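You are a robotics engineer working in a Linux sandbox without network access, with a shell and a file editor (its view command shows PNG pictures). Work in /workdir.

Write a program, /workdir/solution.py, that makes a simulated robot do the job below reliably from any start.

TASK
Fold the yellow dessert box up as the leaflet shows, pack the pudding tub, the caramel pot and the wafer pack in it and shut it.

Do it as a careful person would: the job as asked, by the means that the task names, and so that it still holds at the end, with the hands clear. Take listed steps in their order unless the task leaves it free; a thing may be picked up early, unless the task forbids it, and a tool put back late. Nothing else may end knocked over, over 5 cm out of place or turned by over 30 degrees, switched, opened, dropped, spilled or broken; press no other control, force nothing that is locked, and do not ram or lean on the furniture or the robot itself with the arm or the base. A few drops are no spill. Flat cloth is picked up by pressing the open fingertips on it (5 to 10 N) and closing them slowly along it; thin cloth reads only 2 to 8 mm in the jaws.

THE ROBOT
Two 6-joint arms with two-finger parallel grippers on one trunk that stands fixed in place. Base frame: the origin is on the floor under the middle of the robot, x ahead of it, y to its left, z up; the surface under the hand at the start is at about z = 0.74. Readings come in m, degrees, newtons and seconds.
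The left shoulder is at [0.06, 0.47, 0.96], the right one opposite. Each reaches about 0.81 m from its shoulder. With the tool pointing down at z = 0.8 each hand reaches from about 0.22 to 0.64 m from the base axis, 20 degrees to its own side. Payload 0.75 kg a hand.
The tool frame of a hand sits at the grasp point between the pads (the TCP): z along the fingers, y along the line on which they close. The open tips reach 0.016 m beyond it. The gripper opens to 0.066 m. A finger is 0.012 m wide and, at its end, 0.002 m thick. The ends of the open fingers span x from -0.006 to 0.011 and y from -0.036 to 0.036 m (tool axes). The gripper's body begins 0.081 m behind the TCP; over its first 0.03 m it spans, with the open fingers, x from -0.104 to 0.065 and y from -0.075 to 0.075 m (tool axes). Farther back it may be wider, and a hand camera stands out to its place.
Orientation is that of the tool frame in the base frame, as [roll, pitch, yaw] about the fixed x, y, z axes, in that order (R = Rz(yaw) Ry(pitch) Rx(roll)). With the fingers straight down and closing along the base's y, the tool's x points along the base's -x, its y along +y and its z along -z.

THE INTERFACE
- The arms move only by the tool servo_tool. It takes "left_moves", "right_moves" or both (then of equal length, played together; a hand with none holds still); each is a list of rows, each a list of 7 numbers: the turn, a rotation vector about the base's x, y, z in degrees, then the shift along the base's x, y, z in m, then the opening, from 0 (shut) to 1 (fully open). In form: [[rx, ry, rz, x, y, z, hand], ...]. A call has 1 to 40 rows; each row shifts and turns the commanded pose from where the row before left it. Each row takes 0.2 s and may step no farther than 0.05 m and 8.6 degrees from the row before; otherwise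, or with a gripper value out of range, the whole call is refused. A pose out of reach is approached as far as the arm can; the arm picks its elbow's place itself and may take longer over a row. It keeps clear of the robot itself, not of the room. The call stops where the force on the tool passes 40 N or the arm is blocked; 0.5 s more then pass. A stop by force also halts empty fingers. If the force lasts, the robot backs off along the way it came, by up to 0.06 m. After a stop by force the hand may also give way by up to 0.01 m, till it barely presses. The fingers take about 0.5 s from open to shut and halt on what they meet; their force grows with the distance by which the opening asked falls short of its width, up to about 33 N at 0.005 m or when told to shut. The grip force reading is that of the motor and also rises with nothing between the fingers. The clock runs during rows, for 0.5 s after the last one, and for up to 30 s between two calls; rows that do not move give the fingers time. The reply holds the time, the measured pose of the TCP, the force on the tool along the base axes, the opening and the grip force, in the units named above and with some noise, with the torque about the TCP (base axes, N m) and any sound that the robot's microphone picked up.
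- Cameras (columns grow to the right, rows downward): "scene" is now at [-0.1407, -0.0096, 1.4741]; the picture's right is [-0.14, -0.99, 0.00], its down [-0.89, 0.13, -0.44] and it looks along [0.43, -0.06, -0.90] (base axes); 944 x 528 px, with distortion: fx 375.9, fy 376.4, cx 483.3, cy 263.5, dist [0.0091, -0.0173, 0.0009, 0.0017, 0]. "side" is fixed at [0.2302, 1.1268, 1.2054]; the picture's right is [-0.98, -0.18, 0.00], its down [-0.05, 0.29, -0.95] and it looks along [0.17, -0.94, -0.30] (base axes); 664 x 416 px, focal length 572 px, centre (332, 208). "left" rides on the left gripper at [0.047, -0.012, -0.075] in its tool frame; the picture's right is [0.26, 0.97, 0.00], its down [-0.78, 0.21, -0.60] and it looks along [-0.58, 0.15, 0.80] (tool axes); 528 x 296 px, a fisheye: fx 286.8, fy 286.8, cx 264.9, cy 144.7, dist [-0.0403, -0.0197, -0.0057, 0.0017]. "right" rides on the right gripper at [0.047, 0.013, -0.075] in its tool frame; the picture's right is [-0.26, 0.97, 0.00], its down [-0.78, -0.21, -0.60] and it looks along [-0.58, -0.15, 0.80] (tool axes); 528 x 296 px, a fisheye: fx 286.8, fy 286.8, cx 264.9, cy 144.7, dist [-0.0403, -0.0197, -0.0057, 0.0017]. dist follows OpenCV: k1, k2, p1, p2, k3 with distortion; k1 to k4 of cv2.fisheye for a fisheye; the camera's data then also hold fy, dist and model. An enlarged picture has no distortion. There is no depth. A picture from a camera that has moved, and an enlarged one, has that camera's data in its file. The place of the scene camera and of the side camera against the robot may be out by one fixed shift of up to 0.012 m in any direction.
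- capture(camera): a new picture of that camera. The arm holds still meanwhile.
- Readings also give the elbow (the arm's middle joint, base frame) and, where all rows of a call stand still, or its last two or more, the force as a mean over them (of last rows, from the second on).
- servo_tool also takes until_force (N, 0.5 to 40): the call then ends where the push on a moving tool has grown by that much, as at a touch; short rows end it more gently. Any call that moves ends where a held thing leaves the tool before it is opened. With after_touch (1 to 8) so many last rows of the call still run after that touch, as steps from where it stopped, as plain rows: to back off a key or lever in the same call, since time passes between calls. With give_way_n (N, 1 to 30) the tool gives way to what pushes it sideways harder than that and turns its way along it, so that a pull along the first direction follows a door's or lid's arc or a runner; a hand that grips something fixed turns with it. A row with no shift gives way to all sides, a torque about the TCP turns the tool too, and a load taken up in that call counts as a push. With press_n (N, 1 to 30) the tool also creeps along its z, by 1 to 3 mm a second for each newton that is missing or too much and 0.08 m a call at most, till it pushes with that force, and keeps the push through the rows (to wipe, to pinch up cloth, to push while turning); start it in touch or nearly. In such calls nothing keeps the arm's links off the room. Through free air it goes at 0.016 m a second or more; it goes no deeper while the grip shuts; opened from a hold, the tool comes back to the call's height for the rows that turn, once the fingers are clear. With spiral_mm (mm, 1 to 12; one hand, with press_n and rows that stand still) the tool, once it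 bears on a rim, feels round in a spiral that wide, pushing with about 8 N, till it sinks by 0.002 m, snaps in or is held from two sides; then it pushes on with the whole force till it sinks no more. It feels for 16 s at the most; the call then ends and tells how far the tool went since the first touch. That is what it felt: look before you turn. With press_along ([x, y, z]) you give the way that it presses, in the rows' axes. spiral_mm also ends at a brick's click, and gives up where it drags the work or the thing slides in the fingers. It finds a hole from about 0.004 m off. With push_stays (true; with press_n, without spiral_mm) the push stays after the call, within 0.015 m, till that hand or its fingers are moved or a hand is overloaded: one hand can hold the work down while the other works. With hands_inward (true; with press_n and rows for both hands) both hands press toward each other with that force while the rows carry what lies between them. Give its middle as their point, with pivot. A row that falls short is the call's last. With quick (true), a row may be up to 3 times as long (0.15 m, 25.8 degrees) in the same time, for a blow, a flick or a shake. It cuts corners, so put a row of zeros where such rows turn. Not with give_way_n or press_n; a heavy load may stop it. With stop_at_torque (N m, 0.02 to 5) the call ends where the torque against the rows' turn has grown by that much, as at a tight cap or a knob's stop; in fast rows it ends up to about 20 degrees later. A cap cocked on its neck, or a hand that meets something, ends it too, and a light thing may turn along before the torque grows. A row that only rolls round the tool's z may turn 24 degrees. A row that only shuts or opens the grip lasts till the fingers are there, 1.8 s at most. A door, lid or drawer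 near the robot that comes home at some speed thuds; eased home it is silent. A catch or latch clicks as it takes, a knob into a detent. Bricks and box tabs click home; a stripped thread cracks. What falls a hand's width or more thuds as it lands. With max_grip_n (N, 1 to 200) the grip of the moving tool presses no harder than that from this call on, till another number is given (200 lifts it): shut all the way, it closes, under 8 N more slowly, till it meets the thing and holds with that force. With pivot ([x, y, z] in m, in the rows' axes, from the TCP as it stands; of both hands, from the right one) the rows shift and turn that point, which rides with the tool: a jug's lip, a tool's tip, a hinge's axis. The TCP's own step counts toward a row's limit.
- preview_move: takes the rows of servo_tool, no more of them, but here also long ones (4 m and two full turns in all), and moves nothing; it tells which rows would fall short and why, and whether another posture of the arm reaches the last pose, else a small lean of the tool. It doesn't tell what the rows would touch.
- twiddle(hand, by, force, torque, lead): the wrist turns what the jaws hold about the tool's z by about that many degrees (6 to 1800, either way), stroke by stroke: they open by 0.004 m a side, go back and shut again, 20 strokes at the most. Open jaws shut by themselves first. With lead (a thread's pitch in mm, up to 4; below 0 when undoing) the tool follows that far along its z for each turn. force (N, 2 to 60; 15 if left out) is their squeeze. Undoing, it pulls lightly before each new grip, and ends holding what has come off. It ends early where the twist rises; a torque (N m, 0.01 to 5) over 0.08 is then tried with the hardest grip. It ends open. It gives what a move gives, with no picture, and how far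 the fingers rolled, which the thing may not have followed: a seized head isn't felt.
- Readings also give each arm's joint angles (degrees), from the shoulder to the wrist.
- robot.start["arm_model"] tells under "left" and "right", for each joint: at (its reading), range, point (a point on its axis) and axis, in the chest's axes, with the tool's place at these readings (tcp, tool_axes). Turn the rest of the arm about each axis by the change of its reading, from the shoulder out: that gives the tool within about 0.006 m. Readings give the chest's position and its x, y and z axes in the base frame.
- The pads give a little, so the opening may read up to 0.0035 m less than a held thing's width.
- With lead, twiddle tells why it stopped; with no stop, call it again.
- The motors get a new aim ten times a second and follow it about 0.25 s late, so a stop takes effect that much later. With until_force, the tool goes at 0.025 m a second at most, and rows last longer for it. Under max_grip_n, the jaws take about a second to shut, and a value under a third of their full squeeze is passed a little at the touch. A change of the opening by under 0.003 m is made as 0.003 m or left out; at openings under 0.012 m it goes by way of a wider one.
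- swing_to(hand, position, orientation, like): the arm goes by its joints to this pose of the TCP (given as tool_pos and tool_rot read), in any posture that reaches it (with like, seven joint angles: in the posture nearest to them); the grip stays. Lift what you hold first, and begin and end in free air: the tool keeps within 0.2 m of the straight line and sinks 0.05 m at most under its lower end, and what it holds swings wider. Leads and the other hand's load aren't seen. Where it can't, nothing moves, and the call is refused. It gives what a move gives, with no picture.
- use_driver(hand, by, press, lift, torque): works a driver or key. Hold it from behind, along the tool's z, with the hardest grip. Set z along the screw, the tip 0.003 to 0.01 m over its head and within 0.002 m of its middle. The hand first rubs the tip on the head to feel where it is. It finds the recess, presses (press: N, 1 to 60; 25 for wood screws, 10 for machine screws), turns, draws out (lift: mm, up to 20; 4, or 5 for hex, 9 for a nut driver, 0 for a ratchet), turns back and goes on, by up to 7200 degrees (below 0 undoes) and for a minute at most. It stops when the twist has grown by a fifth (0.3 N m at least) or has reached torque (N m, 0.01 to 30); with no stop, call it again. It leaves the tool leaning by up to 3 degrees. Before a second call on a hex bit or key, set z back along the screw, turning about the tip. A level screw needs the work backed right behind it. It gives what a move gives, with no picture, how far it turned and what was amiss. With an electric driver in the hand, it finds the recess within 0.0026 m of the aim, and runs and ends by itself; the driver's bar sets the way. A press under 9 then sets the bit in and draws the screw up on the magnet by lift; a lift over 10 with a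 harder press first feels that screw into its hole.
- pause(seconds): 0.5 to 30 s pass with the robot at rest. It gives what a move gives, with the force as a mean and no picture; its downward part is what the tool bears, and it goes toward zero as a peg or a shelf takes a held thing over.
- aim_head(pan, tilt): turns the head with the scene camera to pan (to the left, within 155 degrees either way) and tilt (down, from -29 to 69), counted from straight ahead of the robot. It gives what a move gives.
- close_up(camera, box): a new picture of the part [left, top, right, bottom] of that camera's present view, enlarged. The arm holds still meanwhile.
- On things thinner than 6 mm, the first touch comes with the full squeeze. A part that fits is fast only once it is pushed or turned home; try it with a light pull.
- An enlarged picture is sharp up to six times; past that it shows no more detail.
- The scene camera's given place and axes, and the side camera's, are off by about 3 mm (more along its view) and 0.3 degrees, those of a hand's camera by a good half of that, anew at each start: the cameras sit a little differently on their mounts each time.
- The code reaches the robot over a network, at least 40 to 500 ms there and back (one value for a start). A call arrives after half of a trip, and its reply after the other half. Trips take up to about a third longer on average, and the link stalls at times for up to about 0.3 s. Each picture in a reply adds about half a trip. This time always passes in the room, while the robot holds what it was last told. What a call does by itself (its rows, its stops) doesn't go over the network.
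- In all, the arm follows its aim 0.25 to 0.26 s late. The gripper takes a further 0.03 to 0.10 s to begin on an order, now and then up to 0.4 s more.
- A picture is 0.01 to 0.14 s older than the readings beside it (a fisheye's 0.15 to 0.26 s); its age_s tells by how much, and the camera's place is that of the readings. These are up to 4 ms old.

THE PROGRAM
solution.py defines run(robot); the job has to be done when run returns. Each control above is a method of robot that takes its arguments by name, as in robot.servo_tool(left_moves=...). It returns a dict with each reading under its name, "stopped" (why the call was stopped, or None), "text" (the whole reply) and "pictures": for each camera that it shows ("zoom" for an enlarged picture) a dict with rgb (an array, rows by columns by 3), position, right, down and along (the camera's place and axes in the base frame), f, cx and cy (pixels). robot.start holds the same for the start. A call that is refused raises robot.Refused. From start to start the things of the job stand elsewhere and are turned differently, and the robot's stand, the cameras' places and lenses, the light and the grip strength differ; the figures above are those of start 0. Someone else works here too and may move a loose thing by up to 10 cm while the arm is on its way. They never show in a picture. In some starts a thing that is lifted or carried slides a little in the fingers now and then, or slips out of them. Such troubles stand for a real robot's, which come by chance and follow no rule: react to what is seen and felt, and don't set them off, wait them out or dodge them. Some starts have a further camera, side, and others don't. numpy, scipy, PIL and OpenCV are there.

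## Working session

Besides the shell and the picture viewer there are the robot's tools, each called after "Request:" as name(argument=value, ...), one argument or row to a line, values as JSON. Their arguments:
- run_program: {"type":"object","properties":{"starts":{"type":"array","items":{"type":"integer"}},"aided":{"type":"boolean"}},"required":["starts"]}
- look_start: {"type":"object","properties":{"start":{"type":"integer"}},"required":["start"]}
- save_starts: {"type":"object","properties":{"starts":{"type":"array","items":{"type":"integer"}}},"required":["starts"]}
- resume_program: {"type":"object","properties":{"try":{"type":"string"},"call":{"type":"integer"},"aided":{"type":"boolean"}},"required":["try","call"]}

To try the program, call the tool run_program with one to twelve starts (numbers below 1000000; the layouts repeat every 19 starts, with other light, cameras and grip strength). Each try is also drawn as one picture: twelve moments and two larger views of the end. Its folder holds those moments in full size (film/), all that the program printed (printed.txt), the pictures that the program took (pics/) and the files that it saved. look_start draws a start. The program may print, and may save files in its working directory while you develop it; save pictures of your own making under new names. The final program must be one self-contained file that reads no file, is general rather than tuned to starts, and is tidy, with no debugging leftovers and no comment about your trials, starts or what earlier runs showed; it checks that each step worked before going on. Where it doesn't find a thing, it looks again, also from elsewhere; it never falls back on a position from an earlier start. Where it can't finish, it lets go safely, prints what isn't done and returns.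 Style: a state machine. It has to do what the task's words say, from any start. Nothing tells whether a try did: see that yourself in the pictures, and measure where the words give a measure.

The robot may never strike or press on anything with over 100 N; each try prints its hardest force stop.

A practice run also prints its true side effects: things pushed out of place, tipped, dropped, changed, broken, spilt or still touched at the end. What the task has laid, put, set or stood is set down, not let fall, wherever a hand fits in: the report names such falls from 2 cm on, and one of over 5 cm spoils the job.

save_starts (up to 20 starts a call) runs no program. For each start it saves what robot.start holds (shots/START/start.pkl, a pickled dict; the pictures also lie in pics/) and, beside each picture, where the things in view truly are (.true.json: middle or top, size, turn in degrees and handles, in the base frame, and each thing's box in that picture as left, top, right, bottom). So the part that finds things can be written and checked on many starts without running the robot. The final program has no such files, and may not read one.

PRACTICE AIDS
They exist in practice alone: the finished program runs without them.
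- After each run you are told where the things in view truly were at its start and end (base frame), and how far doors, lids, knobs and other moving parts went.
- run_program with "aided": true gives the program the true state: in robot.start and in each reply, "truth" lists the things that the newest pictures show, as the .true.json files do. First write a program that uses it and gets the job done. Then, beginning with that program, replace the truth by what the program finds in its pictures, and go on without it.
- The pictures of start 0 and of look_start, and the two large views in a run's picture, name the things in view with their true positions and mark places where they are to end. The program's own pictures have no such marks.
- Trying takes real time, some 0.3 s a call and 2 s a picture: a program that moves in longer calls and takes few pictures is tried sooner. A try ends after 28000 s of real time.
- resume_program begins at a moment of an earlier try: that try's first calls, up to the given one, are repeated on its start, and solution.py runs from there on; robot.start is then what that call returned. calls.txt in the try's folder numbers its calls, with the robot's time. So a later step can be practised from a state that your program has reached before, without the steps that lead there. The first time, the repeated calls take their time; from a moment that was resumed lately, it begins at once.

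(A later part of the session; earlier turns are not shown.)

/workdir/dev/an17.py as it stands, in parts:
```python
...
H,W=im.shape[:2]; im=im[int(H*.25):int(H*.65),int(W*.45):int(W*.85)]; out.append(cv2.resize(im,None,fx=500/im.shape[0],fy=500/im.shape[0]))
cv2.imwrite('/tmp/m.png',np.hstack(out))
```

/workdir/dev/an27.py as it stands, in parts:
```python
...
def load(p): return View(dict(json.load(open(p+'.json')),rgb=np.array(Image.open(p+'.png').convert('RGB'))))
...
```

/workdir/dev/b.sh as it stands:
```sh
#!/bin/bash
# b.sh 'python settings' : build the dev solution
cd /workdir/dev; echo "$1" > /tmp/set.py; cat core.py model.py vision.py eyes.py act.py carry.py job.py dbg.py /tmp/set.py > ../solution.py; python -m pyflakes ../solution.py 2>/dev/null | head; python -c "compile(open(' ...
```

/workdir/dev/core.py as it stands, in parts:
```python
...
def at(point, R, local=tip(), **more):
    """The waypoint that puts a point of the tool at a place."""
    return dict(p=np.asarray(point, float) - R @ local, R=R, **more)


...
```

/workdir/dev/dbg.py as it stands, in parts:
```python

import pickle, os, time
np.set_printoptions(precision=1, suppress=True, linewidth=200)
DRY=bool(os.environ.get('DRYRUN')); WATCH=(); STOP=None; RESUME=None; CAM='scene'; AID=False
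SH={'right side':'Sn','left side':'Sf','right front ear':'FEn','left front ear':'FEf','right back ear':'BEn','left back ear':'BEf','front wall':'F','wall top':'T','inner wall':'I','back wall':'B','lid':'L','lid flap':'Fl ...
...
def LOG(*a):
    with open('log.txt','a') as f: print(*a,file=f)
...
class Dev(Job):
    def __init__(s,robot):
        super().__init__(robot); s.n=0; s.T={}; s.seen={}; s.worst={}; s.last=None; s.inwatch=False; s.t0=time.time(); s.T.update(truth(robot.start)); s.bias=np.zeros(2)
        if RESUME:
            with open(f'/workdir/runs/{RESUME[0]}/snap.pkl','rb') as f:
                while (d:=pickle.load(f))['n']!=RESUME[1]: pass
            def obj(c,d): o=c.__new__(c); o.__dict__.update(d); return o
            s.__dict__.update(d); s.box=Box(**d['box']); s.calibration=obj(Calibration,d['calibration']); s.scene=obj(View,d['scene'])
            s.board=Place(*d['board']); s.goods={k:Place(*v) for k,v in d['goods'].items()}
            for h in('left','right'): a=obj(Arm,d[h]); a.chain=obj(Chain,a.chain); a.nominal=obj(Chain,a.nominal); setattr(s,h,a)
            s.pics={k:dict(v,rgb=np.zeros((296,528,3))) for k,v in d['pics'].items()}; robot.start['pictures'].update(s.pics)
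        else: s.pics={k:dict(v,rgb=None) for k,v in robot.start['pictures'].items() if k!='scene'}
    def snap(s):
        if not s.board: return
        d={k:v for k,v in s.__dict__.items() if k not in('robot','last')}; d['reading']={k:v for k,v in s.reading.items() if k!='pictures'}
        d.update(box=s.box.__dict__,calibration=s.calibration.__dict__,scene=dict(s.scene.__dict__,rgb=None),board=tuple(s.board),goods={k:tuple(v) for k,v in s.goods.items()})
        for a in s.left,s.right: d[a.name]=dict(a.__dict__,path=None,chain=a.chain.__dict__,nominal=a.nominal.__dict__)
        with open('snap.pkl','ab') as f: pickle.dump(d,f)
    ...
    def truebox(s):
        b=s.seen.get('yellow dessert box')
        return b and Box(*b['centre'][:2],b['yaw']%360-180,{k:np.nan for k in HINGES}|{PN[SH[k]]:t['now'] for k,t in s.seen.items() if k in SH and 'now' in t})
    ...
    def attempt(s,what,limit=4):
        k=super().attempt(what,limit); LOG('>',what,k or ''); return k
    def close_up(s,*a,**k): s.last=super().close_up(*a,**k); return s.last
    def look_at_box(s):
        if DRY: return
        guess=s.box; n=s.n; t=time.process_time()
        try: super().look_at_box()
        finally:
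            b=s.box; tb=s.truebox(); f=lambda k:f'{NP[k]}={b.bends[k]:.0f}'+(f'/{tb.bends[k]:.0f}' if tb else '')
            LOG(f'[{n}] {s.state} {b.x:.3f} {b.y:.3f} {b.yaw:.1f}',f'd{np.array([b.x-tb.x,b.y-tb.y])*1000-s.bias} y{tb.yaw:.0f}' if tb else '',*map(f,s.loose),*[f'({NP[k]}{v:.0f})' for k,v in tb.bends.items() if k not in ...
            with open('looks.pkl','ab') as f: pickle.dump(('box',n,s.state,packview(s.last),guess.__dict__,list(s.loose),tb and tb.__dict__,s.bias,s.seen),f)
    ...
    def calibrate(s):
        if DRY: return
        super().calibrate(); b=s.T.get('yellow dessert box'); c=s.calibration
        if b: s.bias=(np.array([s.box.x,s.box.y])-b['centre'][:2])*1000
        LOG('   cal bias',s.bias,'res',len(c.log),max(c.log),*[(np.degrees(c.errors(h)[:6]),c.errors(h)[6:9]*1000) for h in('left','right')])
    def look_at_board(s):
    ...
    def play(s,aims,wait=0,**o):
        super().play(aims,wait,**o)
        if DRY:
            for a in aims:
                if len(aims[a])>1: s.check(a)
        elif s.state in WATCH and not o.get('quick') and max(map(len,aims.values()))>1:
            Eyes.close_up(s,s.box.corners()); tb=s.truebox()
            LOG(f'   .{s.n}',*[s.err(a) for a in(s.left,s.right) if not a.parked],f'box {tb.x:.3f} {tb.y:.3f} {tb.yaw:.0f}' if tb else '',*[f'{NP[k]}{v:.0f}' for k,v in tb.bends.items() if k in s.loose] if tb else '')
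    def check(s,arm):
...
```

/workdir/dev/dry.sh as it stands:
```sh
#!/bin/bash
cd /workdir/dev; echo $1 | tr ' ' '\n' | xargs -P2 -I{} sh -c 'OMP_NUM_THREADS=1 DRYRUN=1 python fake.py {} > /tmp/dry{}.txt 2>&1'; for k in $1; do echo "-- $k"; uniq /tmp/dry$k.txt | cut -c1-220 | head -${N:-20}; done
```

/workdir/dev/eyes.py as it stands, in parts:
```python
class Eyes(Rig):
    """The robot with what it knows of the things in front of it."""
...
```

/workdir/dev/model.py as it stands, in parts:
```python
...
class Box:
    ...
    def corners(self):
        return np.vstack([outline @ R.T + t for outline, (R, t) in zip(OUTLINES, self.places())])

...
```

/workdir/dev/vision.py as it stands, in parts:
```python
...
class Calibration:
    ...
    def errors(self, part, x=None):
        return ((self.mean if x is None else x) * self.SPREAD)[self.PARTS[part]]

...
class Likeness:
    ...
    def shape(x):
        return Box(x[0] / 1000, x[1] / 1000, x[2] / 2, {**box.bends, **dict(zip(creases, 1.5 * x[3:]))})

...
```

Request:
run_program(
  starts=[3,0,6],
  aided=true,
)

```text
start 3: the program ran to its end; ended at 671 s after 308 calls; force stops 0; side effects: none; picture: runs/053_start3/film.png
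truly, at the start (base frame, m): yellow dessert box middle [0.445, -0.038, 0.757], turned -179.0 degrees; pudding tub middle [0.307, 0.147, 0.772], turned -135.0 degrees; yellow dessert box inside top [0.445, -0.04, 0.759], turned -179.0 degrees; caramel pot middle [0.568, 0.239, 0.772], turned 138.0 degrees; wafer pack middle [0.409, 0.225, 0.772], turned 167.0 degrees; yellow dessert box right side middle [0.329, -0.039, 0.757], turned to 0.0 degrees (shut 90.0, open 0.0); yellow dessert box right back ear middle [0.33, -0.13, 0.757], turned to 0.0 degrees (shut 90.0, open 0.0); yellow dessert box back wall middle [0.446, -0.129, 0.757], turned to -0.0 degrees (shut 90.0, open 0.0); yellow dessert box right front ear middle [0.328, 0.053, 0.757], turned to -0.0 degrees (shut 90.0, open 0.0); white prep board middle [0.445, -0.04, 0.748], turned -89.0 degrees; yellow dessert box right lid wing middle [0.342, -0.218, 0.757], turned to 0.0 degrees (shut 90.0, open 0.0); yellow dessert box front wall middle [0.444, 0.053, 0.757], turned to -0.0 degrees (shut 90.0, open 0.0); yellow dessert box wall top middle [0.444, 0.08, 0.757], turned to -0.0 degrees (shut 90.0, open 0.0); yellow dessert box lid middle [0.447, -0.214, 0.757], turned to 0.0 degrees (shut 90.0, open 0.0); yellow dessert box inner wall middle [0.443, 0.107, 0.757], turned to 0.0 degrees (shut 90.0, open 0.0); yellow dessert box left side middle [0.561, -0.037, 0.757], turned to 0.0 degrees (shut 90.0, open 0.0)
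truly, at the end (base frame, m): yellow dessert box middle [0.389, -0.055, 0.757], turned 178.0 degrees; pudding tub middle [0.318, 0.204, 0.772], turned -135.0 degrees; yellow dessert box inside top [0.389, -0.057, 0.759], turned 178.0 degrees; caramel pot middle [0.568, 0.238, 0.772], turned 138.0 degrees; wafer pack middle [0.409, 0.225, 0.772], turned 167.0 degrees; yellow dessert box lid flap middle [0.379, -0.313, 0.758], turned to 0.3 degrees (shut 90.0, open 0.0); yellow dessert box right lid wing middle [0.277, -0.23, 0.758], turned to 0.1 degrees (shut 90.0, open 0.0); yellow dessert box lid middle [0.382, -0.232, 0.757], turned to -0.0 degrees (shut 90.0, open 0.0); yellow dessert box left lid wing middle [0.486, -0.239, 0.761], turned to 10.8 degrees (shut 90.0, open 0.0); yellow dessert box back wall middle [0.385, -0.146, 0.757], turned to 0.0 degrees (shut 90.0, open 0.0); yellow dessert box right back ear middle [0.321, -0.121, 0.782], turned to 80.1 degrees (shut 90.0, open 0.0); yellow dessert box left back ear middle [0.451, -0.124, 0.782], turned to 83.9 degrees (shut 90.0, open 0.0); yellow dessert box right side middle [0.297, -0.052, 0.782], turned to 89.2 degrees (shut 90.0, open 0.0)
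truly, parts that move: yellow dessert box right side turns from 90 (shut) to 0 (open) degrees: 0 at the start, -0.2 to 147.2 on the way, 89.2 at the end; yellow dessert box right back ear turns from 90 (shut) to 0 (open) degrees: 0 at the start, -28.2 to 161.7 on the way, 80.1 at the end; yellow dessert box back wall turns from 90 (shut) to 0 (open) degrees: -0 at the start, -0.7 to 3.2 on the way, 0 at the end; yellow dessert box right front ear turns from 90 (shut) to 0 (open) degrees: -0 at the start, -28.2 to 167.1 on the way, 89.6 at the end; yellow dessert box right lid wing turns from 90 (shut) to 0 (open) degrees: 0 at the start, 0 to 0.1 on the way, 0.1 at the end; yellow dessert box front wall turns from 90 (shut) to 0 (open) degrees: -0 at the start, -1.5 to 91.4 on the way, 89.4 at the end; yellow dessert box wall top turns from 90 (shut) to 0 (open) degrees: -0 at the start, -0.2 to 96.2 on the way, 81.8 at the end; yellow dessert box lid turns from 90 (shut) to 0 (open) degrees: 0 at the start, -1.7 to 3.7 on the way, -0 at the end
Not done: raise back wall and all that follows (4 tries to raise the back wall were not enough).
raise_back_wall 308 {'stand the far side up': 2, 'raise the back wall': 5}

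start 0: the program ran to its end; ended at 590 s after 261 calls; force stops 2, the hardest at 40 N; side effects: none; picture: runs/053_start0/film.png
truly, at the start (base frame, m): yellow dessert box middle [0.397, -0.026, 0.757], turned 180.0 degrees; pudding tub middle [0.434, 0.217, 0.772], turned -55.0 degrees; yellow dessert box inside top [0.397, -0.028, 0.759], turned 180.0 degrees; caramel pot middle [0.306, 0.31, 0.772], turned 4.0 degrees; wafer pack middle [0.524, 0.146, 0.772], turned -74.0 degrees; yellow dessert box back wall middle [0.396, -0.117, 0.757], turned to -0.0 degrees (shut 90.0, open 0.0); yellow dessert box right back ear middle [0.28, -0.115, 0.757], turned to 0.0 degrees (shut 90.0, open 0.0); yellow dessert box inner wall middle [0.398, 0.119, 0.757], turned to 0.0 degrees (shut 90.0, open 0.0); yellow dessert box right side middle [0.281, -0.025, 0.757], turned to 0.0 degrees (shut 90.0, open 0.0); yellow dessert box wall top middle [0.398, 0.092, 0.757], turned to -0.0 degrees (shut 90.0, open 0.0); white prep board middle [0.397, -0.028, 0.748], turned -90.0 degrees; yellow dessert box right lid wing middle [0.29, -0.204, 0.757], turned to 0.0 degrees (shut 90.0, open 0.0); yellow dessert box lid middle [0.395, -0.202, 0.757], turned to 0.0 degrees (shut 90.0, open 0.0); yellow dessert box right front ear middle [0.282, 0.067, 0.757], turned to -0.0 degrees (shut 90.0, open 0.0); yellow dessert box front wall middle [0.397, 0.065, 0.757], turned to -0.0 degrees (shut 90.0, open 0.0); yellow dessert box left back ear middle [0.511, -0.117, 0.757], turned to 0.0 degrees (shut 90.0, open 0.0)
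truly, at the end (base frame, m): yellow dessert box middle [0.415, -0.105, 0.757], turned 179.0 degrees; pudding tub middle [0.434, 0.217, 0.772], turned -55.0 degrees; yellow dessert box inside top [0.415, -0.107, 0.759], turned 179.0 degrees; caramel pot middle [0.306, 0.31, 0.772], turned 4.0 degrees; wafer pack middle [0.52, 0.28, 0.772], turned -75.0 degrees; yellow dessert box lid flap middle [0.412, -0.362, 0.758], turned to 0.0 degrees (shut 90.0, open 0.0); yellow dessert box right lid wing middle [0.308, -0.283, 0.758], turned to 1.3 degrees (shut 90.0, open 0.0); yellow dessert box lid middle [0.413, -0.281, 0.757], turned to 0.0 degrees (shut 90.0, open 0.0); yellow dessert box left lid wing middle [0.518, -0.285, 0.758], turned to 1.1 degrees (shut 90.0, open 0.0); yellow dessert box right back ear middle [0.342, -0.172, 0.787], turned to 79.5 degrees (shut 90.0, open 0.0); yellow dessert box back wall middle [0.414, -0.196, 0.757], turned to -0.0 degrees (shut 90.0, open 0.0); yellow dessert box left back ear middle [0.486, -0.173, 0.787], turned to 81.9 degrees (shut 90.0, open 0.0); yellow dessert box right side middle [0.318, -0.104, 0.781], turned to 75.6 degrees (shut 90.0, open 0.0); yellow dessert box left side middle [0.512, -0.106, 0.781], turned to 76.2 degrees (shut 90.0, open 0.0); yellow dessert box right front ear middle [0.347, -0.036, 0.788], turned to 80.6 degrees (shut 90.0, open 0.0)
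truly, parts that move: yellow dessert box back wall turns from 90 (shut) to 0 (open) degrees: -0 at the start, -0.8 to 4.7 on the way, -0 at the end; yellow dessert box right back ear turns from 90 (shut) to 0 (open) degrees: 0 at the start, -30.6 to 168.3 on the way, 79.5 at the end; yellow dessert box inner wall turns from 90 (shut) to 0 (open) degrees: 0 at the start, 0 to 109.2 on the way, 46.3 at the end; yellow dessert box right side turns from 90 (shut) to 0 (open) degrees: 0 at the start, 0 to 147.9 on the way, 75.6 at the end; yellow dessert box wall top turns from 90 (shut) to 0 (open) degrees: -0 at the start, -0 to 93.8 on the way, 44.4 at the end; yellow dessert box right lid wing turns from 90 (shut) to 0 (open) degrees: 0 at the start, 0 to 1.4 on the way, 1.3 at the end; yellow dessert box lid turns from 90 (shut) to 0 (open) degrees: 0 at the start, 0 to 0 on the way, 0 at the end; yellow dessert box right front ear turns from 90 (shut) to 0 (open) degrees: -0 at the start, -30.7 to 166.3 on the way, 80.6 at the end
roll_front_wall: stopped in row 10 (left hand): the force on the tool passed its limit at 40 N (the readings are from after the stop); the commanded pose is now the measured one
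roll_front_wall: stopped in row 11 (left hand): the force on the tool passed its limit at 40 N (the readings are from after the stop); the commanded pose is now the measured one
Not done: roll front wall and all that follows (4 tries to roll the inner wall were not enough).
roll_front_wall 261 {'stand the far side up': 2, 'roll the inner wall': 5, 'recover': 2}

start 6: the program ran to its end; ended at 663 s after 287 calls; force stops 1, the hardest at 40 N; side effects: none; picture: runs/053_start6/film.png
truly, at the start (base frame, m): yellow dessert box middle [0.497, -0.063, 0.757], turned -180.0 degrees; pudding tub middle [0.426, 0.154, 0.772], turned -130.0 degrees; yellow dessert box inside top [0.497, -0.064, 0.759], turned -180.0 degrees; caramel pot middle [0.588, 0.296, 0.772], turned 57.0 degrees; wafer pack middle [0.445, 0.28, 0.772], turned -143.0 degrees; yellow dessert box right side middle [0.381, -0.063, 0.757], turned to 0.0 degrees (shut 90.0, open 0.0); yellow dessert box right front ear middle [0.381, 0.029, 0.757], turned to -0.0 degrees (shut 90.0, open 0.0); yellow dessert box right back ear middle [0.382, -0.153, 0.757], turned to 0.0 degrees (shut 90.0, open 0.0); white prep board middle [0.497, -0.064, 0.748], turned -90.0 degrees; yellow dessert box front wall middle [0.496, 0.028, 0.757], turned to -0.0 degrees (shut 90.0, open 0.0); yellow dessert box wall top middle [0.496, 0.056, 0.757], turned to -0.0 degrees (shut 90.0, open 0.0); yellow dessert box back wall middle [0.497, -0.153, 0.757], turned to -0.0 degrees (shut 90.0, open 0.0); yellow dessert box inner wall middle [0.496, 0.083, 0.757], turned to 0.0 degrees (shut 90.0, open 0.0); yellow dessert box right lid wing middle [0.392, -0.242, 0.757], turned to 0.0 degrees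 (shut 90.0, open 0.0); yellow dessert box lid middle [0.497, -0.239, 0.757], turned to 0.0 degrees (shut 90.0, open 0.0); yellow dessert box left side middle [0.612, -0.062, 0.757], turned to 0.0 degrees (shut 90.0, open 0.0)
truly, at the end (base frame, m): yellow dessert box middle [0.454, -0.088, 0.757], turned 172.0 degrees; pudding tub middle [0.372, 0.203, 0.772], turned -130.0 degrees; yellow dessert box inside top [0.453, -0.089, 0.759], turned 172.0 degrees; caramel pot middle [0.587, 0.296, 0.772], turned 57.0 degrees; wafer pack middle [0.444, 0.28, 0.772], turned -143.0 degrees; yellow dessert box lid flap middle [0.418, -0.343, 0.757], turned to 0.0 degrees (shut 90.0, open 0.0); yellow dessert box right lid wing middle [0.325, -0.251, 0.757], turned to 0.0 degrees (shut 90.0, open 0.0); yellow dessert box lid middle [0.43, -0.262, 0.757], turned to 0.0 degrees (shut 90.0, open 0.0); yellow dessert box left lid wing middle [0.533, -0.279, 0.761], turned to 10.8 degrees (shut 90.0, open 0.0); yellow dessert box right back ear middle [0.374, -0.147, 0.786], turned to 75.9 degrees (shut 90.0, open 0.0); yellow dessert box back wall middle [0.441, -0.178, 0.757], turned to -0.0 degrees (shut 90.0, open 0.0); yellow dessert box left back ear middle [0.514, -0.163, 0.787], turned to 83.5 degrees (shut 90.0, open 0.0); yellow dessert box right side middle [0.358, -0.075, 0.781], turned to 78.8 degrees (shut 90.0, open 0.0); yellow dessert box left side middle [0.549, -0.101, 0.781], turned to 77.5 degrees (shut 90.0, open 0.0)
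truly, parts that move: yellow dessert box right side turns from 90 (shut) to 0 (open) degrees: 0 at the start, -2 to 147.3 on the way, 78.8 at the end; yellow dessert box right front ear turns from 90 (shut) to 0 (open) degrees: -0 at the start, -28.5 to 166.5 on the way, 71.6 at the end; yellow dessert box right back ear turns from 90 (shut) to 0 (open) degrees: 0 at the start, -28.5 to 162.2 on the way, 75.9 at the end; yellow dessert box front wall turns from 90 (shut) to 0 (open) degrees: -0 at the start, -1.5 to 91.4 on the way, 12.8 at the end; yellow dessert box wall top turns from 90 (shut) to 0 (open) degrees: -0 at the start, -0.4 to 88.9 on the way, 50 at the end; yellow dessert box back wall turns from 90 (shut) to 0 (open) degrees: -0 at the start, -0.2 to 3.5 on the way, -0 at the end; yellow dessert box inner wall turns from 90 (shut) to 0 (open) degrees: 0 at the start, -0.2 to 23.9 on the way, 8.2 at the end; yellow dessert box right lid wing turns from 90 (shut) to 0 (open) degrees: 0 at the start, 0 to 0 on the way, 0 at the end
roll_front_wall: stopped in row 13 (left hand): the force on the tool passed its limit at 40 N (the readings are from after the stop); the commanded pose is now the measured one
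Not done: roll front wall and all that follows (4 tries to roll the inner wall were not enough).
roll_front_wall 287 {'slide the blank over the edge': 5, 'stand the far side up': 2, 'roll the inner wall': 5}
```

```bash
cd /workdir/runs; cut -c1-230 053_start3/log.txt
```

```text
> find the box 
   cal bias [ 1.4 -1.9] res 17 4.3 (array([ 0.8,  0.2, -0.1, -1.9, -0.5,  1.2]), array([ 1.5, -1.2,  1.3])) (array([ 0.4, -0.1, -0.3, -1.5,  0.1,  1. ]), array([-1.3,  0.5, -0.9]))
   board [447.2 -40.7] 0.0 s0.82 end 0.425 
     waf(0.412,0.224) s0.86 d[1.4 0.6] car(0.570,0.237) s0.84 d[ 0.8 -0.4] pud(0.308,0.145) s0.79 d[-0.2  0. ]
[41] survey 0.446 -0.040 0.4 d[0.  0.4] y1
> clear space 
     hand: pud(0.309,0.146) s0.62 d[0.8 0.4] moved[1.  0.4]
[58] clear_space 0.446 -0.040 0.4 d[0.  0.4] y1
> slide the blank over the edge 
[65] overhang 0.405 -0.073 2.9 d[-0.   0.7] y3
> calibrate 
   cal bias [ 1.3 -1.3] res 16 5.9 (array([ 0.8,  0.2, -0. , -1.9, -0.5,  1.3]), array([ 1.7, -0.8,  1. ])) (array([ 0.4,  0.1, -0.4, -1.4,  0. ,  1. ]), array([-1.7,  0. , -0.4]))
   board [446.5 -40.5] 0.0 s0.73 end 0.425 
[103] calibrate_again 0.405 -0.073 3.0 d[-0.4  0.7] y3 Sn=1/0 Sf=-1/nan
> bend a side up 
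[116] prime_side 0.412 -0.068 -1.0 d[-0.2  0.7] y-1 Sn=0/1 Sf=7/nan (Wf8)
> fold side -1 
[132] fold_sides 0.407 -0.065 0.5 d[0.4 0.9] y1 Sn=77/78 Sf=6/nan (BEn-12) (Wf8)
> fold side 1 
[146] fold_sides 0.398 -0.066 -0.8 d[0.2 0.6] y0 Sn=76/78 Sf=76/nan (BEn-12) (BEf-9) (Wf8)
> fold the back ears 
[165] fold_back_ears 0.390 -0.064 0.1 d[-0.8 -0.5] y0 Sn=69/69 Sf=63/nan BEf=84/84 BEn=84/84 (Wf8)
> slide the blank to the left 
[173] bring_front_near 0.403 -0.046 -1.5 d[ 1.7 -0.4] y-1 Sn=67/69 Sf=69/nan BEf=84/84 BEn=83/84 (FEn-11) (Wf8)
> fold the front ears 
[190] fold_front_ears 0.397 -0.048 -0.9 d[0.3 0.8] y-1 Sn=65/65 Sf=64/nan FEf=84/nan FEn=88/nan BEf=84/84 BEn=83/84 (Wf8)
> stand the far side up 
[200] stand_far_side 0.391 -0.053 -0.6 d[0.1 0.4] y0 Sn=64/65 Sf=78/nan FEf=79/nan FEn=88/nan BEf=84/84 BEn=83/84 (Wf8)
> stand the far side up 1
[209] stand_far_side 0.389 -0.058 -0.2 d[0.4 0.4] y0 Sn=64/65 Sf=77/nan FEf=78/nan FEn=87/nan BEf=84/84 BEn=84/84 (Wf8)
> raise the front wall 
[223] raise_front_wall 0.389 -0.058 -0.4 d[ 1.1 -0.6] y0 Sn=77/78 Sf=76/nan FEf=83/nan FEn=88/nan BEf=84/84 BEn=80/80 F=40/nan T=8/1 I=1/1 (Wf11)
> roll the inner wall 
[237] roll_front_wall 0.392 -0.058 -0.4 d[ 3.1 -0.6] y1 Sn=86/90 Sf=91/nan FEf=90/nan FEn=90/nan BEf=85/84 BEn=80/80 F=87/nan T=89/nan I=100/nan (Wf11)
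> seat the tabs 
   ~ 243 click, click
[245] seat_tabs 0.389 -0.054 0.3 d[1.1 1.5] y1 BEf=83/84 BEn=78/80 B=0/-0 L=0/0 (Wf11)
> raise the back wall 
[260] raise_back_wall 0.391 -0.053 -0.2 d[1.3 0.8] y1 BEf=83/84 BEn=78/80 B=0/-0 L=0/0 (Wf11)
> raise the back wall 1
[275] raise_back_wall 0.392 -0.053 -1.1 d[1.2 0.7] y0 BEf=83/84 BEn=77/80 B=1/-0 L=0/0 (Wf11)
> raise the back wall 2
[290] raise_back_wall 0.391 -0.054 -1.9 d[ 1.5 -0.1] y-1 BEf=84/84 BEn=79/80 B=0/-0 L=-0/-0 (Wf11)
> raise the back wall 3
[306] raise_back_wall 0.391 -0.056 -2.9 d[0.8 0.2] y-2 BEf=83/84 BEn=78/80 B=0/0 L=0/-0 (Wf11)
END raise_back_wall 308 864
```

```bash
cd /workdir/runs; cut -c1-200 053_start0/log.txt | sed 's/ y-\?[0-9]* / /'
```

```text
> find the box 
   cal bias [-1.2 -2. ] res 17 4.6 (array([-0.2,  0.4, -0.2,  1. , -0.8,  0.6]), array([-2.5,  0.7,  2. ])) (array([-0.9,  0.1, -0.1,  2.3,  0.8, -0.1]), array([ 0.5, -3.1,  0.4]))
   board [398.6 -30. ] -0.7 s0.80 end 0.425 
     waf(0.524,0.144) s0.85 d[0.8 0. ] car(0.307,0.309) s0.84 d[2.4 1. ] pud(0.433,0.215) s0.76 d[0.4 0. ]
[41] survey 0.395 -0.028 -0.7 d[-0.4  0. ] y0
> clear space 
     hand: waf(0.523,0.144) s0.76 d[0.4 0.4] moved[-0.4  0.4]
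[58] clear_space 0.395 -0.028 -0.7 d[-0.4  0. ] y0
> slide the blank over the edge 
[65] overhang 0.436 -0.109 -1.0 d[ 0.2 -0.3] y-1
> calibrate 
   cal bias [-1.7 -2.8] res 17 4.1 (array([-0.1,  0.1, -0. ,  1.1, -0.7,  0.7]), array([-1.4,  0.8,  0.7])) (array([-0.9,  0.1, -0.1,  2.3,  0.8, -0.2]), array([-0.1, -2.9,  0.3]))
   board [398.5 -29.8] -0.5 s0.76 end 0.425 
[103] calibrate_again 0.435 -0.110 -0.9 d[-0.4  0. ] Sn=0/0 Sf=0/nan
> bend a side up 
[115] prime_side 0.430 -0.110 -3.1 d[-0.6  1. ] Sn=7/8 Sf=0/1
> fold side 1 
[129] fold_sides 0.419 -0.110 -3.7 d[-0.2  0.6] Sn=8/8 Sf=72/76
> fold side -1 
[142] fold_sides 0.414 -0.109 -2.5 d[0.5 0.1] Sn=77/78 Sf=74/76 (BEn-13)
> fold the back ears 
[156] fold_back_ears 0.408 -0.105 -2.0 d[1.7 0.9] Sn=69/71 Sf=64/61 BEf=82/82 BEn=88/88
> slide the blank to the left 
[164] bring_front_near 0.399 -0.051 -2.5 d[1.  0.1] Sn=70/71 Sf=63/nan BEf=83/82 BEn=88/88 (FEn-13)
> fold the front ears 
[180] fold_front_ears 0.393 -0.054 -2.3 d[0.6 1.1] Sn=64/64 Sf=60/nan FEf=83/nan FEn=88/nan BEf=82/82 BEn=87/88
> stand the far side up 
[188] stand_far_side 0.387 -0.059 -1.4 d[-0.2  1.1] Sn=64/64 Sf=74/nan FEf=80/nan FEn=87/nan BEf=82/82 BEn=88/88
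> stand the far side up 1
[195] stand_far_side 0.380 -0.063 -0.3 d[-0.   0.4] Sn=64/64 Sf=75/nan FEf=80/nan FEn=87/nan BEf=82/82 BEn=88/88
> raise the front wall 
[209] raise_front_wall 0.380 -0.064 -0.2 d[1.3 1.1] Sn=76/79 Sf=76/nan FEf=83/nan FEn=88/nan BEf=81/82 BEn=79/80 F=40/nan T=8/1 I=1/1
> roll the inner wall 
[223] roll_front_wall 0.384 -0.062 0.2 d[2.9 1.1] Sn=75/79 Sf=83/nan FEf=54/nan FEn=89/nan BEf=82/82 BEn=78/80 F=49/nan T=44/49 I=85/nan
> roll the inner wall 1
   ! 232 stopped in row 10 (left hand): the force on the tool passed its limit at 40 N (the readings are from after the stop); the commanded pose is now the measured one
> recover 
[235] roll_front_wall 0.392 -0.060 0.2 d[1.6 0.6] Sn=77/79 Sf=78/nan FEf=54/nan FEn=88/nan BEf=81/82 BEn=78/80 F=51/nan T=41/50 I=79/nan
> roll the inner wall 2
   ! 244 stopped in row 11 (left hand): the force on the tool passed its limit at 40 N (the readings are from after the stop); the commanded pose is now the measured one
> recover 1
[247] roll_front_wall 0.408 -0.061 -0.9 d[0.9 0.9] Sn=77/79 Sf=78/nan FEf=54/nan FEn=88/nan BEf=82/82 BEn=79/80 F=50/nan T=38/50 I=74/nan
> roll the inner wall 3
[260] roll_front_wall 0.414 -0.107 -1.1 d[0.6 1.2] Sn=75/76 Sf=76/76 FEf=80/nan FEn=80/81 BEf=81/82 BEn=79/80 F=15/nan T=63/nan I=28/nan
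END roll_front_wall 261 736
```

```bash
cd /workdir/runs; cut -c1-200 053_start6/log.txt | sed 's/ y-\?[0-9]* / /; s/\/nan//g' | grep -v '^>' | sed -n '4,40p'; cd ../dev; grep -n "def raise_back" -A22 act_v2.py; grep -n "def hook_pose" -A50 act_v2.py | head -64
```

```text
[41] survey 0.495 -0.064 -0.0 d[-0.4  0.3] y0
     hand: pud(0.425,0.153) s0.82 d[1. 0.] moved[1.  0.6]
[58] clear_space 0.495 -0.064 -0.0 d[0.  0.3] y0
     pud(0.370,0.201) s0.77 d[-0.  -0.5]
[65] overhang 0.447 -0.110 2.6 d[-0.4 -0.2] y3
[72] overhang 0.439 -0.116 3.0 d[-0.  -0.3] y3
[80] overhang 0.436 -0.116 3.0 d[ 0.3 -0.3] y3
[88] overhang 0.439 -0.117 3.0 d[-0.   0.2] y3
[96] overhang 0.436 -0.113 2.4 d[-0.7 -0.3] y3
   cal bias [-3.2 -1.8] res 17 6.6 (array([ 1. , -0.6, -0.3, -2.8,  2.1, -3.2]), array([ 4. , -1.9,  0.4])) (array([ 0.6,  0.5,  0.2, -3.3,  0.7,  2.4]), array([-0.3,  4. ,  0.4]))
   board [495. -66.] -0.3 s0.65 end 0.425 
[134] calibrate_again 0.436 -0.112 2.3 d[0.  0.3] Sn=0/0 Sf=0
[147] prime_side 0.441 -0.109 -0.3 d[0.3 0.2] Sn=-0/1 Sf=7 (Wf8)
[158] fold_sides 0.437 -0.107 1.1 d[0.9 0. ] Sn=78/78 Sf=7 (BEn-12) (Wf8)
[170] fold_sides 0.428 -0.105 -0.4 d[0.7 0.5] Sn=77/78 Sf=75/77 (BEn-12) (BEf-10) (Wf8)
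[184] fold_back_ears 0.421 -0.103 0.1 d[1.2 0.8] Sn=61/61 Sf=67/68 BEf=83/84 BEn=84/85 (Wf8)
[190] bring_front_near 0.430 -0.025 -1.5 d[2.3 0.1] Sn=62 Sf=68 BEf=84/84 BEn=84/85 (FEn-12) (Wf8)
[206] fold_front_ears 0.428 -0.026 -1.1 d[1.1 1.1] Sn=65 Sf=62 FEf=84 FEn=87/87 BEf=84/84 BEn=84/85 (Wf8)
[214] stand_far_side 0.423 -0.027 -1.1 d[2.1 0.6] Sn=65 Sf=78 FEf=78 FEn=88/87 BEf=84/84 BEn=84/85 (Wf8)
[221] stand_far_side 0.417 -0.030 -1.3 d[1.  0.3] Sn=65 Sf=78 FEf=78 FEn=88/87 BEf=84/84 BEn=84/85 (Wf8)
[233] raise_front_wall 0.416 -0.030 -2.2 d[1.9 1.3] Sn=78 Sf=75 FEf=85 FEn=88/88 BEf=83/84 BEn=74/76 F=41/45 T=2/1 I=7/1 (Wf11)
   ! 243 stopped in row 13 (left hand): the force on the tool passed its limit at 40 N (the readings are from after the stop); the commanded pose is now the measured one
[246] roll_front_wall 0.416 -0.078 -6.5 d[ 1.8 -0.1] Sn=78/79 Sf=80/78 FEf=84 FEn=87 BEf=85/84 BEn=77/76 F=51 T=40 I=14 (Wf11)
[260] roll_front_wall 0.427 -0.087 -7.7 d[2.2 0.2] Sn=77/79 Sf=80/78 FEf=84 FEn=86 BEf=84/84 BEn=76/76 F=20 T=3 I=73 (Wf11)
[273] roll_front_wall 0.440 -0.087 -8.4 d[1.5 0.5] Sn=78/79 Sf=78/78 FEf=84 FEn=88 BEf=83/84 BEn=75/76 F=13 T=16 I=48 (Wf11)
[286] roll_front_wall 0.451 -0.089 -8.1 d[0.3 1.1] Sn=79/79 Sf=77/78 FEf=85 FEn=72 BEf=83/84 BEn=75/76 F=16 T=18 I=39 (Wf11)
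END roll_front_wall 287 840
179:def raise_back(b, arm, holder, watch=None):
180-    """Tip the tray by its front wall, hook the far end of the lid, and swing the back wall up."""
181-    box = b.box
182-    R = leaning(box.along(0, 1), box.along(-1, 0), 20)
183-    grip = at(box.at(-15, 63.3, 22), R)
184-    b.go(holder, at(box.at(-28, 63.3, 65), R, gap=0.04))
185-    b.move(holder, dict(grip, step=0.015), dict(gap=0, rows=3), wait=2)
186-    edge, T = box.at(0, 68, 0), turn(box.along(-1, 0), 7)
187-    b.move(holder, dict(p=edge + T @ (grip['p'] - edge), R=T @ R, rows=4))
188-
189-    def lower():
190-        if watch: watch()
191-        b.move(holder, dict(grip, rows=4), dict(force=-12 * Z))
192-        if watch: watch()
193-
194-    scoop(b, arm, 'back', box.at(15, -275, 26), 96, tilt=15, lean=0, push=1.8, under=-0.002, hooked=lower, watch=watch, pace=4, ease=44, gap=0.05)
195-
196-
197-def wing_jaws(box, s, roll, out, v, gap, flip=1, slant=0, **more):
198-    """The waypoint with the fingers along a wing's crease, rolled round it and so far out from it."""
199-    c, n = np.cos(np.radians(roll)), np.sin(np.radians(roll))
200-    R = frame(box.along(s * c * slant, 1, n * slant, 'lid'), flip * box.along(-s * n, 0, c, 'lid'))
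201-    return at(box.on('lid', s * (87.1 + out * c), v, out * n), R, gap=gap / 1000, **more)
37:def hook_pose(arm, out, place, tilt, lean, gap=FULL_GAP):
38-    """Tool axes, and the lowest corner of the outer pad, for hooking an edge that faces out."""
39-    across = np.cross(Z, out)
40-    across *= np.sign(across @ (arm.chain.points[0] - place))
41-    R = turn(np.cross(Z, out), tilt) @ leaning(np.cross(Z, across), across, lean)
42-    if abs(arm.chain.posture(place, R)[0][5]) > np.radians(171):
43-        R = R @ turn(Z, 180)
44-    return R, tip(np.sign(R[:, 1] @ out), gap) + [0.004 * np.sign(-R[2, 0]) * min(lean / 10, 1), 0, 0]
45-
46-
47-def scoop(b, arm, panel, edge, top, tilt=12, lean=10, push=3.0, moment=0.1, pace=8, under=0.012, watch=None, back=False, reach=None, gap=FULL_GAP, hooked=None, press=0, ease=0):
48-    """Hook a panel's edge and swing it up about its crease; the edge is a point in the world."""
49-    box = b.box
50-    parent, crease, out, _ = PANELS[panel]
51-    out = box.along(*out)
52-    C = box.at(*crease, 1.5)
53-    axis = np.cross(out, Z)
54-    C = C + axis * ((edge - C) @ axis)
55-    length, start = np.linalg.norm(edge - C), np.degrees(np.arctan2((edge - C)[2], (edge - C) @ out))
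56-    if start > 90:
57-        out, start = -out, 180 - start
58-    R, local = hook_pose(arm, out, edge, tilt, lean, gap)
59-    floor = BOARD_TOP - under
60-    E = np.r_[edge[:2], max(edge[2] - 0.012, floor)]
61-    depth = edge[2] - E[2]
62-    b.go(arm, at(edge + 0.012 * out + 0.012 * Z, R, local, gap=gap))
63-    b.settle(arm, within=0.0015)
64-    way = [at(E + 0.008 * out, R, local, step=0.008, force=-2 * Z), at(E, R, local, force=-Z - push * out, rows=3), dict(rows=1)]
65-    arc = []
66-    for t in np.linspace(start, top, int((top - start) / pace) + 2)[1:]:
67-        c, s = np.cos(np.radians(t)), np.sin(np.radians(t))
68-        radial, normal = c * out + s * Z, c * Z - s * out
69-        r = length - np.interp(t, [60, 90], [0, length - (reach or length - 0.012)])
70-        force = -np.interp(t, [0, 30, 60], [push, push, 0]) * radial + moment / r * min((t - start) / 15, 1) * normal
71-        arc.append(at(C + r * radial - np.interp(t, [60, 90], [depth, 0]) * Z - np.interp(t, [60, 90], [0, 0.0015]) * normal, R, local, force=force, rows=1))
72-    if press:
73-        arc.append(dict(force=press * normal))
74-    if hooked:
75-        b.move(arm, *way)
76-        hooked()
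77-        way = []
78-    b.move(arm, *way, *arc, wait=2)
79-    if watch: watch()
80-    if back:
81-        b.move(arm, *arc[-2::-1], at(E, R, local, force=-out), at(E + 0.012 * out, R, local, force=0 * Z), dict(p=E - R @ local + 0.015 * out + 0.04 * Z))
82-    else:
83-        if press:
84-            b.move(arm, dict(force=normal), *arc[-3:-8:-1])
85-        if ease:
86-            b.move(arm, *[dict(w, force=w['force'] / 2) for w in arc[:int(len(arc) * ease / top):-1]])
87-        b.move(arm, dict(p=arm.p + 0.012 * out + (0.03 * Z if top > 90 else 0), force=0 * Z, rows=3), dict(p=arm.p + 0.045 * Z + 0.03 * out))
```

```bash
cd /workdir/dev; cat > looks.py <<'E'
"""python looks.py RUN n1 n2 ... : montage of look pictures (with fit overlay if -o)"""
import sys,pickle,cv2,numpy as np
run=sys.argv[1]; want=[int(a) for a in sys.argv[2:] if a.isdigit()]; ims=[]
with open(f'/workdir/runs/{run}/looks.pkl','rb') as f:
    while True:
        try: r=pickle.load(f)
        except EOFError: break
        if r[0]=='box' and r[1] in want:
            im=cv2.imdecode(r[3]['rgb'],1)[...,::-1].copy(); cv2.putText(im,f'{r[1]} {r[2]}',(5,22),0,.7,(255,255,255),2); ims.append(im)
w=min(1500//min(len(ims),2),900); ims=[cv2.resize(i,(w,int(i.shape[0]*w/i.shape[1])),interpolation=cv2.INTER_AREA) for i in ims]; h=max(i.shape[0] for i in ims)
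ims=[np.pad(i,((0,h-i.shape[0]),(0,0),(0,0))) for i in ims]; c=min(len(ims),2); ims+=[ims[0]*0]*(-len(ims)%c)
cv2.imwrite('/tmp/m.png',np.vstack([np.hstack(ims[i:i+c]) for i in range(0,len(ims),c)]))
E
python looks.py 053_start0 209 223 235 260
```

```text
(no output)
```

View /tmp/m.png

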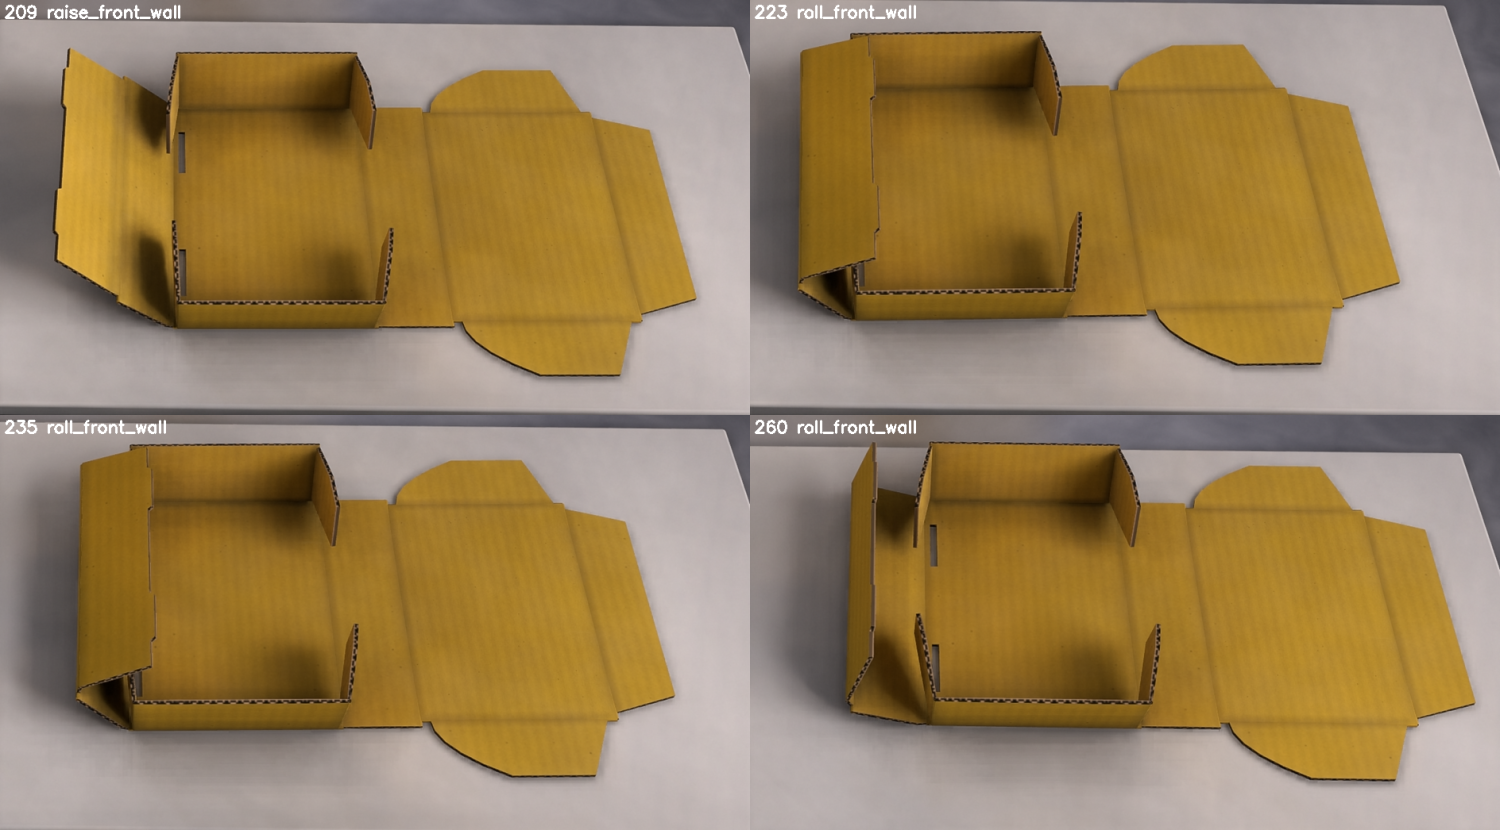

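```bash
cd /workdir/dev; python - <<'E'
def sub(f,a,b,n=1):
    s=open(f).read(); assert s.count(a)>=1,(f,a); s=s.replace(a,b) if n==0 else s.replace(a,b,n); open(f,'w').write(s)
sub('dbg.py','''            with open(f'/workdir/runs/{RESUME[0]}/snap.pkl','rb') as f:
                while (d:=pickle.load(f))['n']!=RESUME[1]: pass
''','''            ds=[]
            for run,n in RESUME:
                with open(f'/workdir/runs/{run}/snap.pkl','rb') as f:
                    while (d:=pickle.load(f))['n']!=n: pass
                ds.append(d)
            if DRY: d=next(d for d,(run,n) in zip(ds,RESUME) if run.endswith('start'+sys.argv[1]))
            else: d=min(ds,key=lambda d:np.abs(np.subtract(d['reading']['left_joint angles']+d['reading']['right_joint angles']+[d['reading']['time']],robot.start['left_joint angles']+robot.start['right_joint angles']+[robot.start['time']])).sum())
            d['tries']=collections.Counter() if FRESH else d['tries']
''')
sub('dbg.py',"import pickle, os, time","import pickle, os, time, sys")
sub('dbg.py',"AID=False","AID=False; FRESH=True; MAXTRY=99; CROP={'roll_front_wall':(-100,100,15,130),'raise_back_wall':(-130,130,-285,-40)}")
sub('dbg.py',"Eyes.close_up(s,s.box.corners()); tb=s.truebox()","c=CROP.get(s.state); Eyes.close_up(s,np.array([s.box.at(u,v,h) for u in c[:2] for v in c[2:] for h in(0,70)]) if c else s.box.corners()); tb=s.truebox()")
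sub('dbg.py',"for k,v in tb.bends.items() if k in s.loose] if tb else '')","for k,v in tb.bends.items() if k in s.loose and v==v] if tb else '')")
sub('dbg.py',"        k=super().attempt(what,limit); LOG('>',what,k or ''); return k","        k=super().attempt(what,min(limit,MAXTRY)); k and LOG('>',what,k); return k")
sub('dbg.py',"(f'/{tb.bends[k]:.0f}' if tb else '')","(f'/{tb.bends[k]:.0f}' if tb and abs(tb.bends[k]-b.bends[k])>3 else '')")
sub('dbg.py',"f'd{np.array([b.x-tb.x,b.y-tb.y])*1000-s.bias} y{tb.yaw:.0f}' if tb else ''","f'd{np.array([b.x-tb.x,b.y-tb.y])*1000-s.bias}' if tb and np.abs(np.array([b.x-tb.x,b.y-tb.y])*1000-s.bias).max()>2 else ''")
sub('dbg.py',"if k not in s.loose and abs(v-b.bends[k])>5]","if k not in s.loose and abs(v-b.bends[k])>13]")
sub('dbg.py',"*[(np.degrees(c.errors(h)[:6]),c.errors(h)[6:9]*1000) for h in('left','right')])",")")
E
./b.sh "WATCH=('roll_front_wall','raise_back_wall'); MAXTRY=1; STOP='fold_wings'; RESUME=[('053_start0',209),('053_start3',245),('053_start6',233)]"; ./dry.sh "0 3 6"; sed -n '207,211p' ../runs/053_start0/calls.txt | cut -c1-150
```

```text
-- 0
HIT roll_front_wall l:reach=7@14,63,131
Not done: seat tabs and all that follows (1 tries to seat the tabs were not enough).
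seat_tabs 228 {'seat the tabs': 2}
-- 3
The box is folded, packed and shut.
done 259 {}
-- 6
Not done: seat tabs and all that follows (1 tries to seat the tabs were not enough).
seat_tabs 252 {'seat the tabs': 2}
207 452.6 s servo_tool
208 454.9 s servo_tool
209 460.7 s servo_tool
210 460.8 s close_up
211 461.4 s close_up
```

Request:
resume_program(
  try="053_start0",
  call=209,
  aided=true,
)

```text
start 0: the program crashed; ended at 461 s after 0 calls; force stops 0; side effects: none; picture: runs/054_start0/film.png
truly, at the start (base frame, m): yellow dessert box middle [0.397, -0.026, 0.757], turned 180.0 degrees; pudding tub middle [0.434, 0.217, 0.772], turned -55.0 degrees; yellow dessert box inside top [0.397, -0.028, 0.759], turned 180.0 degrees; caramel pot middle [0.306, 0.31, 0.772], turned 4.0 degrees; wafer pack middle [0.524, 0.146, 0.772], turned -74.0 degrees; yellow dessert box back wall middle [0.396, -0.117, 0.757], turned to -0.0 degrees (shut 90.0, open 0.0); yellow dessert box right back ear middle [0.28, -0.115, 0.757], turned to 0.0 degrees (shut 90.0, open 0.0); yellow dessert box inner wall middle [0.398, 0.119, 0.757], turned to 0.0 degrees (shut 90.0, open 0.0); yellow dessert box right side middle [0.281, -0.025, 0.757], turned to 0.0 degrees (shut 90.0, open 0.0); yellow dessert box wall top middle [0.398, 0.092, 0.757], turned to -0.0 degrees (shut 90.0, open 0.0); white prep board middle [0.397, -0.028, 0.748], turned -90.0 degrees; yellow dessert box right lid wing middle [0.29, -0.204, 0.757], turned to 0.0 degrees (shut 90.0, open 0.0); yellow dessert box lid middle [0.395, -0.202, 0.757], turned to 0.0 degrees (shut 90.0, open 0.0); yellow dessert box right front ear middle [0.282, 0.067, 0.757], turned to -0.0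 degrees (shut 90.0, open 0.0); yellow dessert box front wall middle [0.397, 0.065, 0.757], turned to -0.0 degrees (shut 90.0, open 0.0); yellow dessert box left back ear middle [0.511, -0.117, 0.757], turned to 0.0 degrees (shut 90.0, open 0.0)
truly, at the end (base frame, m): yellow dessert box middle [0.38, -0.062, 0.758], turned -180.0 degrees; pudding tub middle [0.434, 0.217, 0.772], turned -55.0 degrees; yellow dessert box inside top [0.38, -0.064, 0.759], turned -180.0 degrees; caramel pot middle [0.306, 0.31, 0.772], turned 4.0 degrees; wafer pack middle [0.52, 0.28, 0.772], turned -75.0 degrees; yellow dessert box lid flap middle [0.381, -0.319, 0.757], turned to 0.0 degrees (shut 90.0, open 0.0); yellow dessert box right lid wing middle [0.276, -0.242, 0.758], turned to 1.3 degrees (shut 90.0, open 0.0); yellow dessert box lid middle [0.381, -0.238, 0.757], turned to 0.0 degrees (shut 90.0, open 0.0); yellow dessert box left lid wing middle [0.486, -0.241, 0.758], turned to 1.2 degrees (shut 90.0, open 0.0); yellow dessert box back wall middle [0.38, -0.153, 0.758], turned to -0.0 degrees (shut 90.0, open 0.0); yellow dessert box right back ear middle [0.31, -0.131, 0.786], turned to 79.5 degrees (shut 90.0, open 0.0); yellow dessert box left back ear middle [0.453, -0.129, 0.788], turned to 82.2 degrees (shut 90.0, open 0.0); yellow dessert box inner wall middle [0.379, 0.06, 0.813], turned to 0.8 degrees (shut 90.0, open 0.0); yellow dessert box right side middle [0.283, -0.063, 0.781], turned to 78.7 degrees (shut 90.0, open 0.0); yellow dessert box wall top middle [0.379, 0.041, 0.794], turned to 0.6 degrees (shut 90.0, open 0.0)
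truly, parts that move: yellow dessert box back wall turns from 90 (shut) to 0 (open) degrees: -0 at the start, -0.1 to 4.7 on the way, -0 at the end; yellow dessert box right back ear turns from 90 (shut) to 0 (open) degrees: 0 at the start, -30.6 to 168.3 on the way, 79.5 at the end; yellow dessert box inner wall turns from 90 (shut) to 0 (open) degrees: 0 at the start, 0 to 9.1 on the way, 0.8 at the end; yellow dessert box right side turns from 90 (shut) to 0 (open) degrees: 0 at the start, 0 to 147.9 on the way, 78.7 at the end; yellow dessert box wall top turns from 90 (shut) to 0 (open) degrees: -0 at the start, -0 to 10.9 on the way, 0.6 at the end; yellow dessert box right lid wing turns from 90 (shut) to 0 (open) degrees: 0 at the start, 0 to 1.4 on the way, 1.3 at the end; yellow dessert box lid turns from 90 (shut) to 0 (open) degrees: 0 at the start, 0 to 0 on the way, 0 at the end; yellow dessert box right front ear turns from 90 (shut) to 0 (open) degrees: -0 at the start, -30.7 to 166.3 on the way, 87.4 at the end
Traceback (most recent call last):
  File "solution.py", line 1826, in run
    j=Dev(robot); j.work(); LOG('END',j.state,j.n,round(time.time()-j.t0)); print(j.state,j.n,{k:v for k,v in j.tries.items() if v>1})
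  File "solution.py", line 1720, in __init__
    super().__init__(robot); s.n=0; s.T={}; s.seen={}; s.worst={}; s.last=None; s.inwatch=False; s.t0=time.time(); s.T.update(truth(robot.start)); s.bias=np.zeros(2)
    ~~~~~~~~~~~~~~~~^^^^^^^
  File "solution.py", line 1436, in __init__
    super().__init__(robot)
    ~~~~~~~~~~~~~~~~^^^^^^^
  File "solution.py", line 818, in __init__
    super().__init__(robot)
    ~~~~~~~~~~~~~~~~^^^^^^^
  File "solution.py", line 206, in __init__
    self.left, self.right = Arm(robot.start, 'left'), Arm(robot.start, 'right')
                            ~~~^^^^^^^^^^^^^^^^^^^^^
  File "solution.py", line 145, in __init__
    self.mount = CAMERA_MOUNT * [1, -self.side, 1], read_pose(start, hand)[1].T @ View(start['pictures'][hand]).R
                                                                                       ~~~~~~~~~~~~~~~~~^^^^^^
KeyError: 'left'
```

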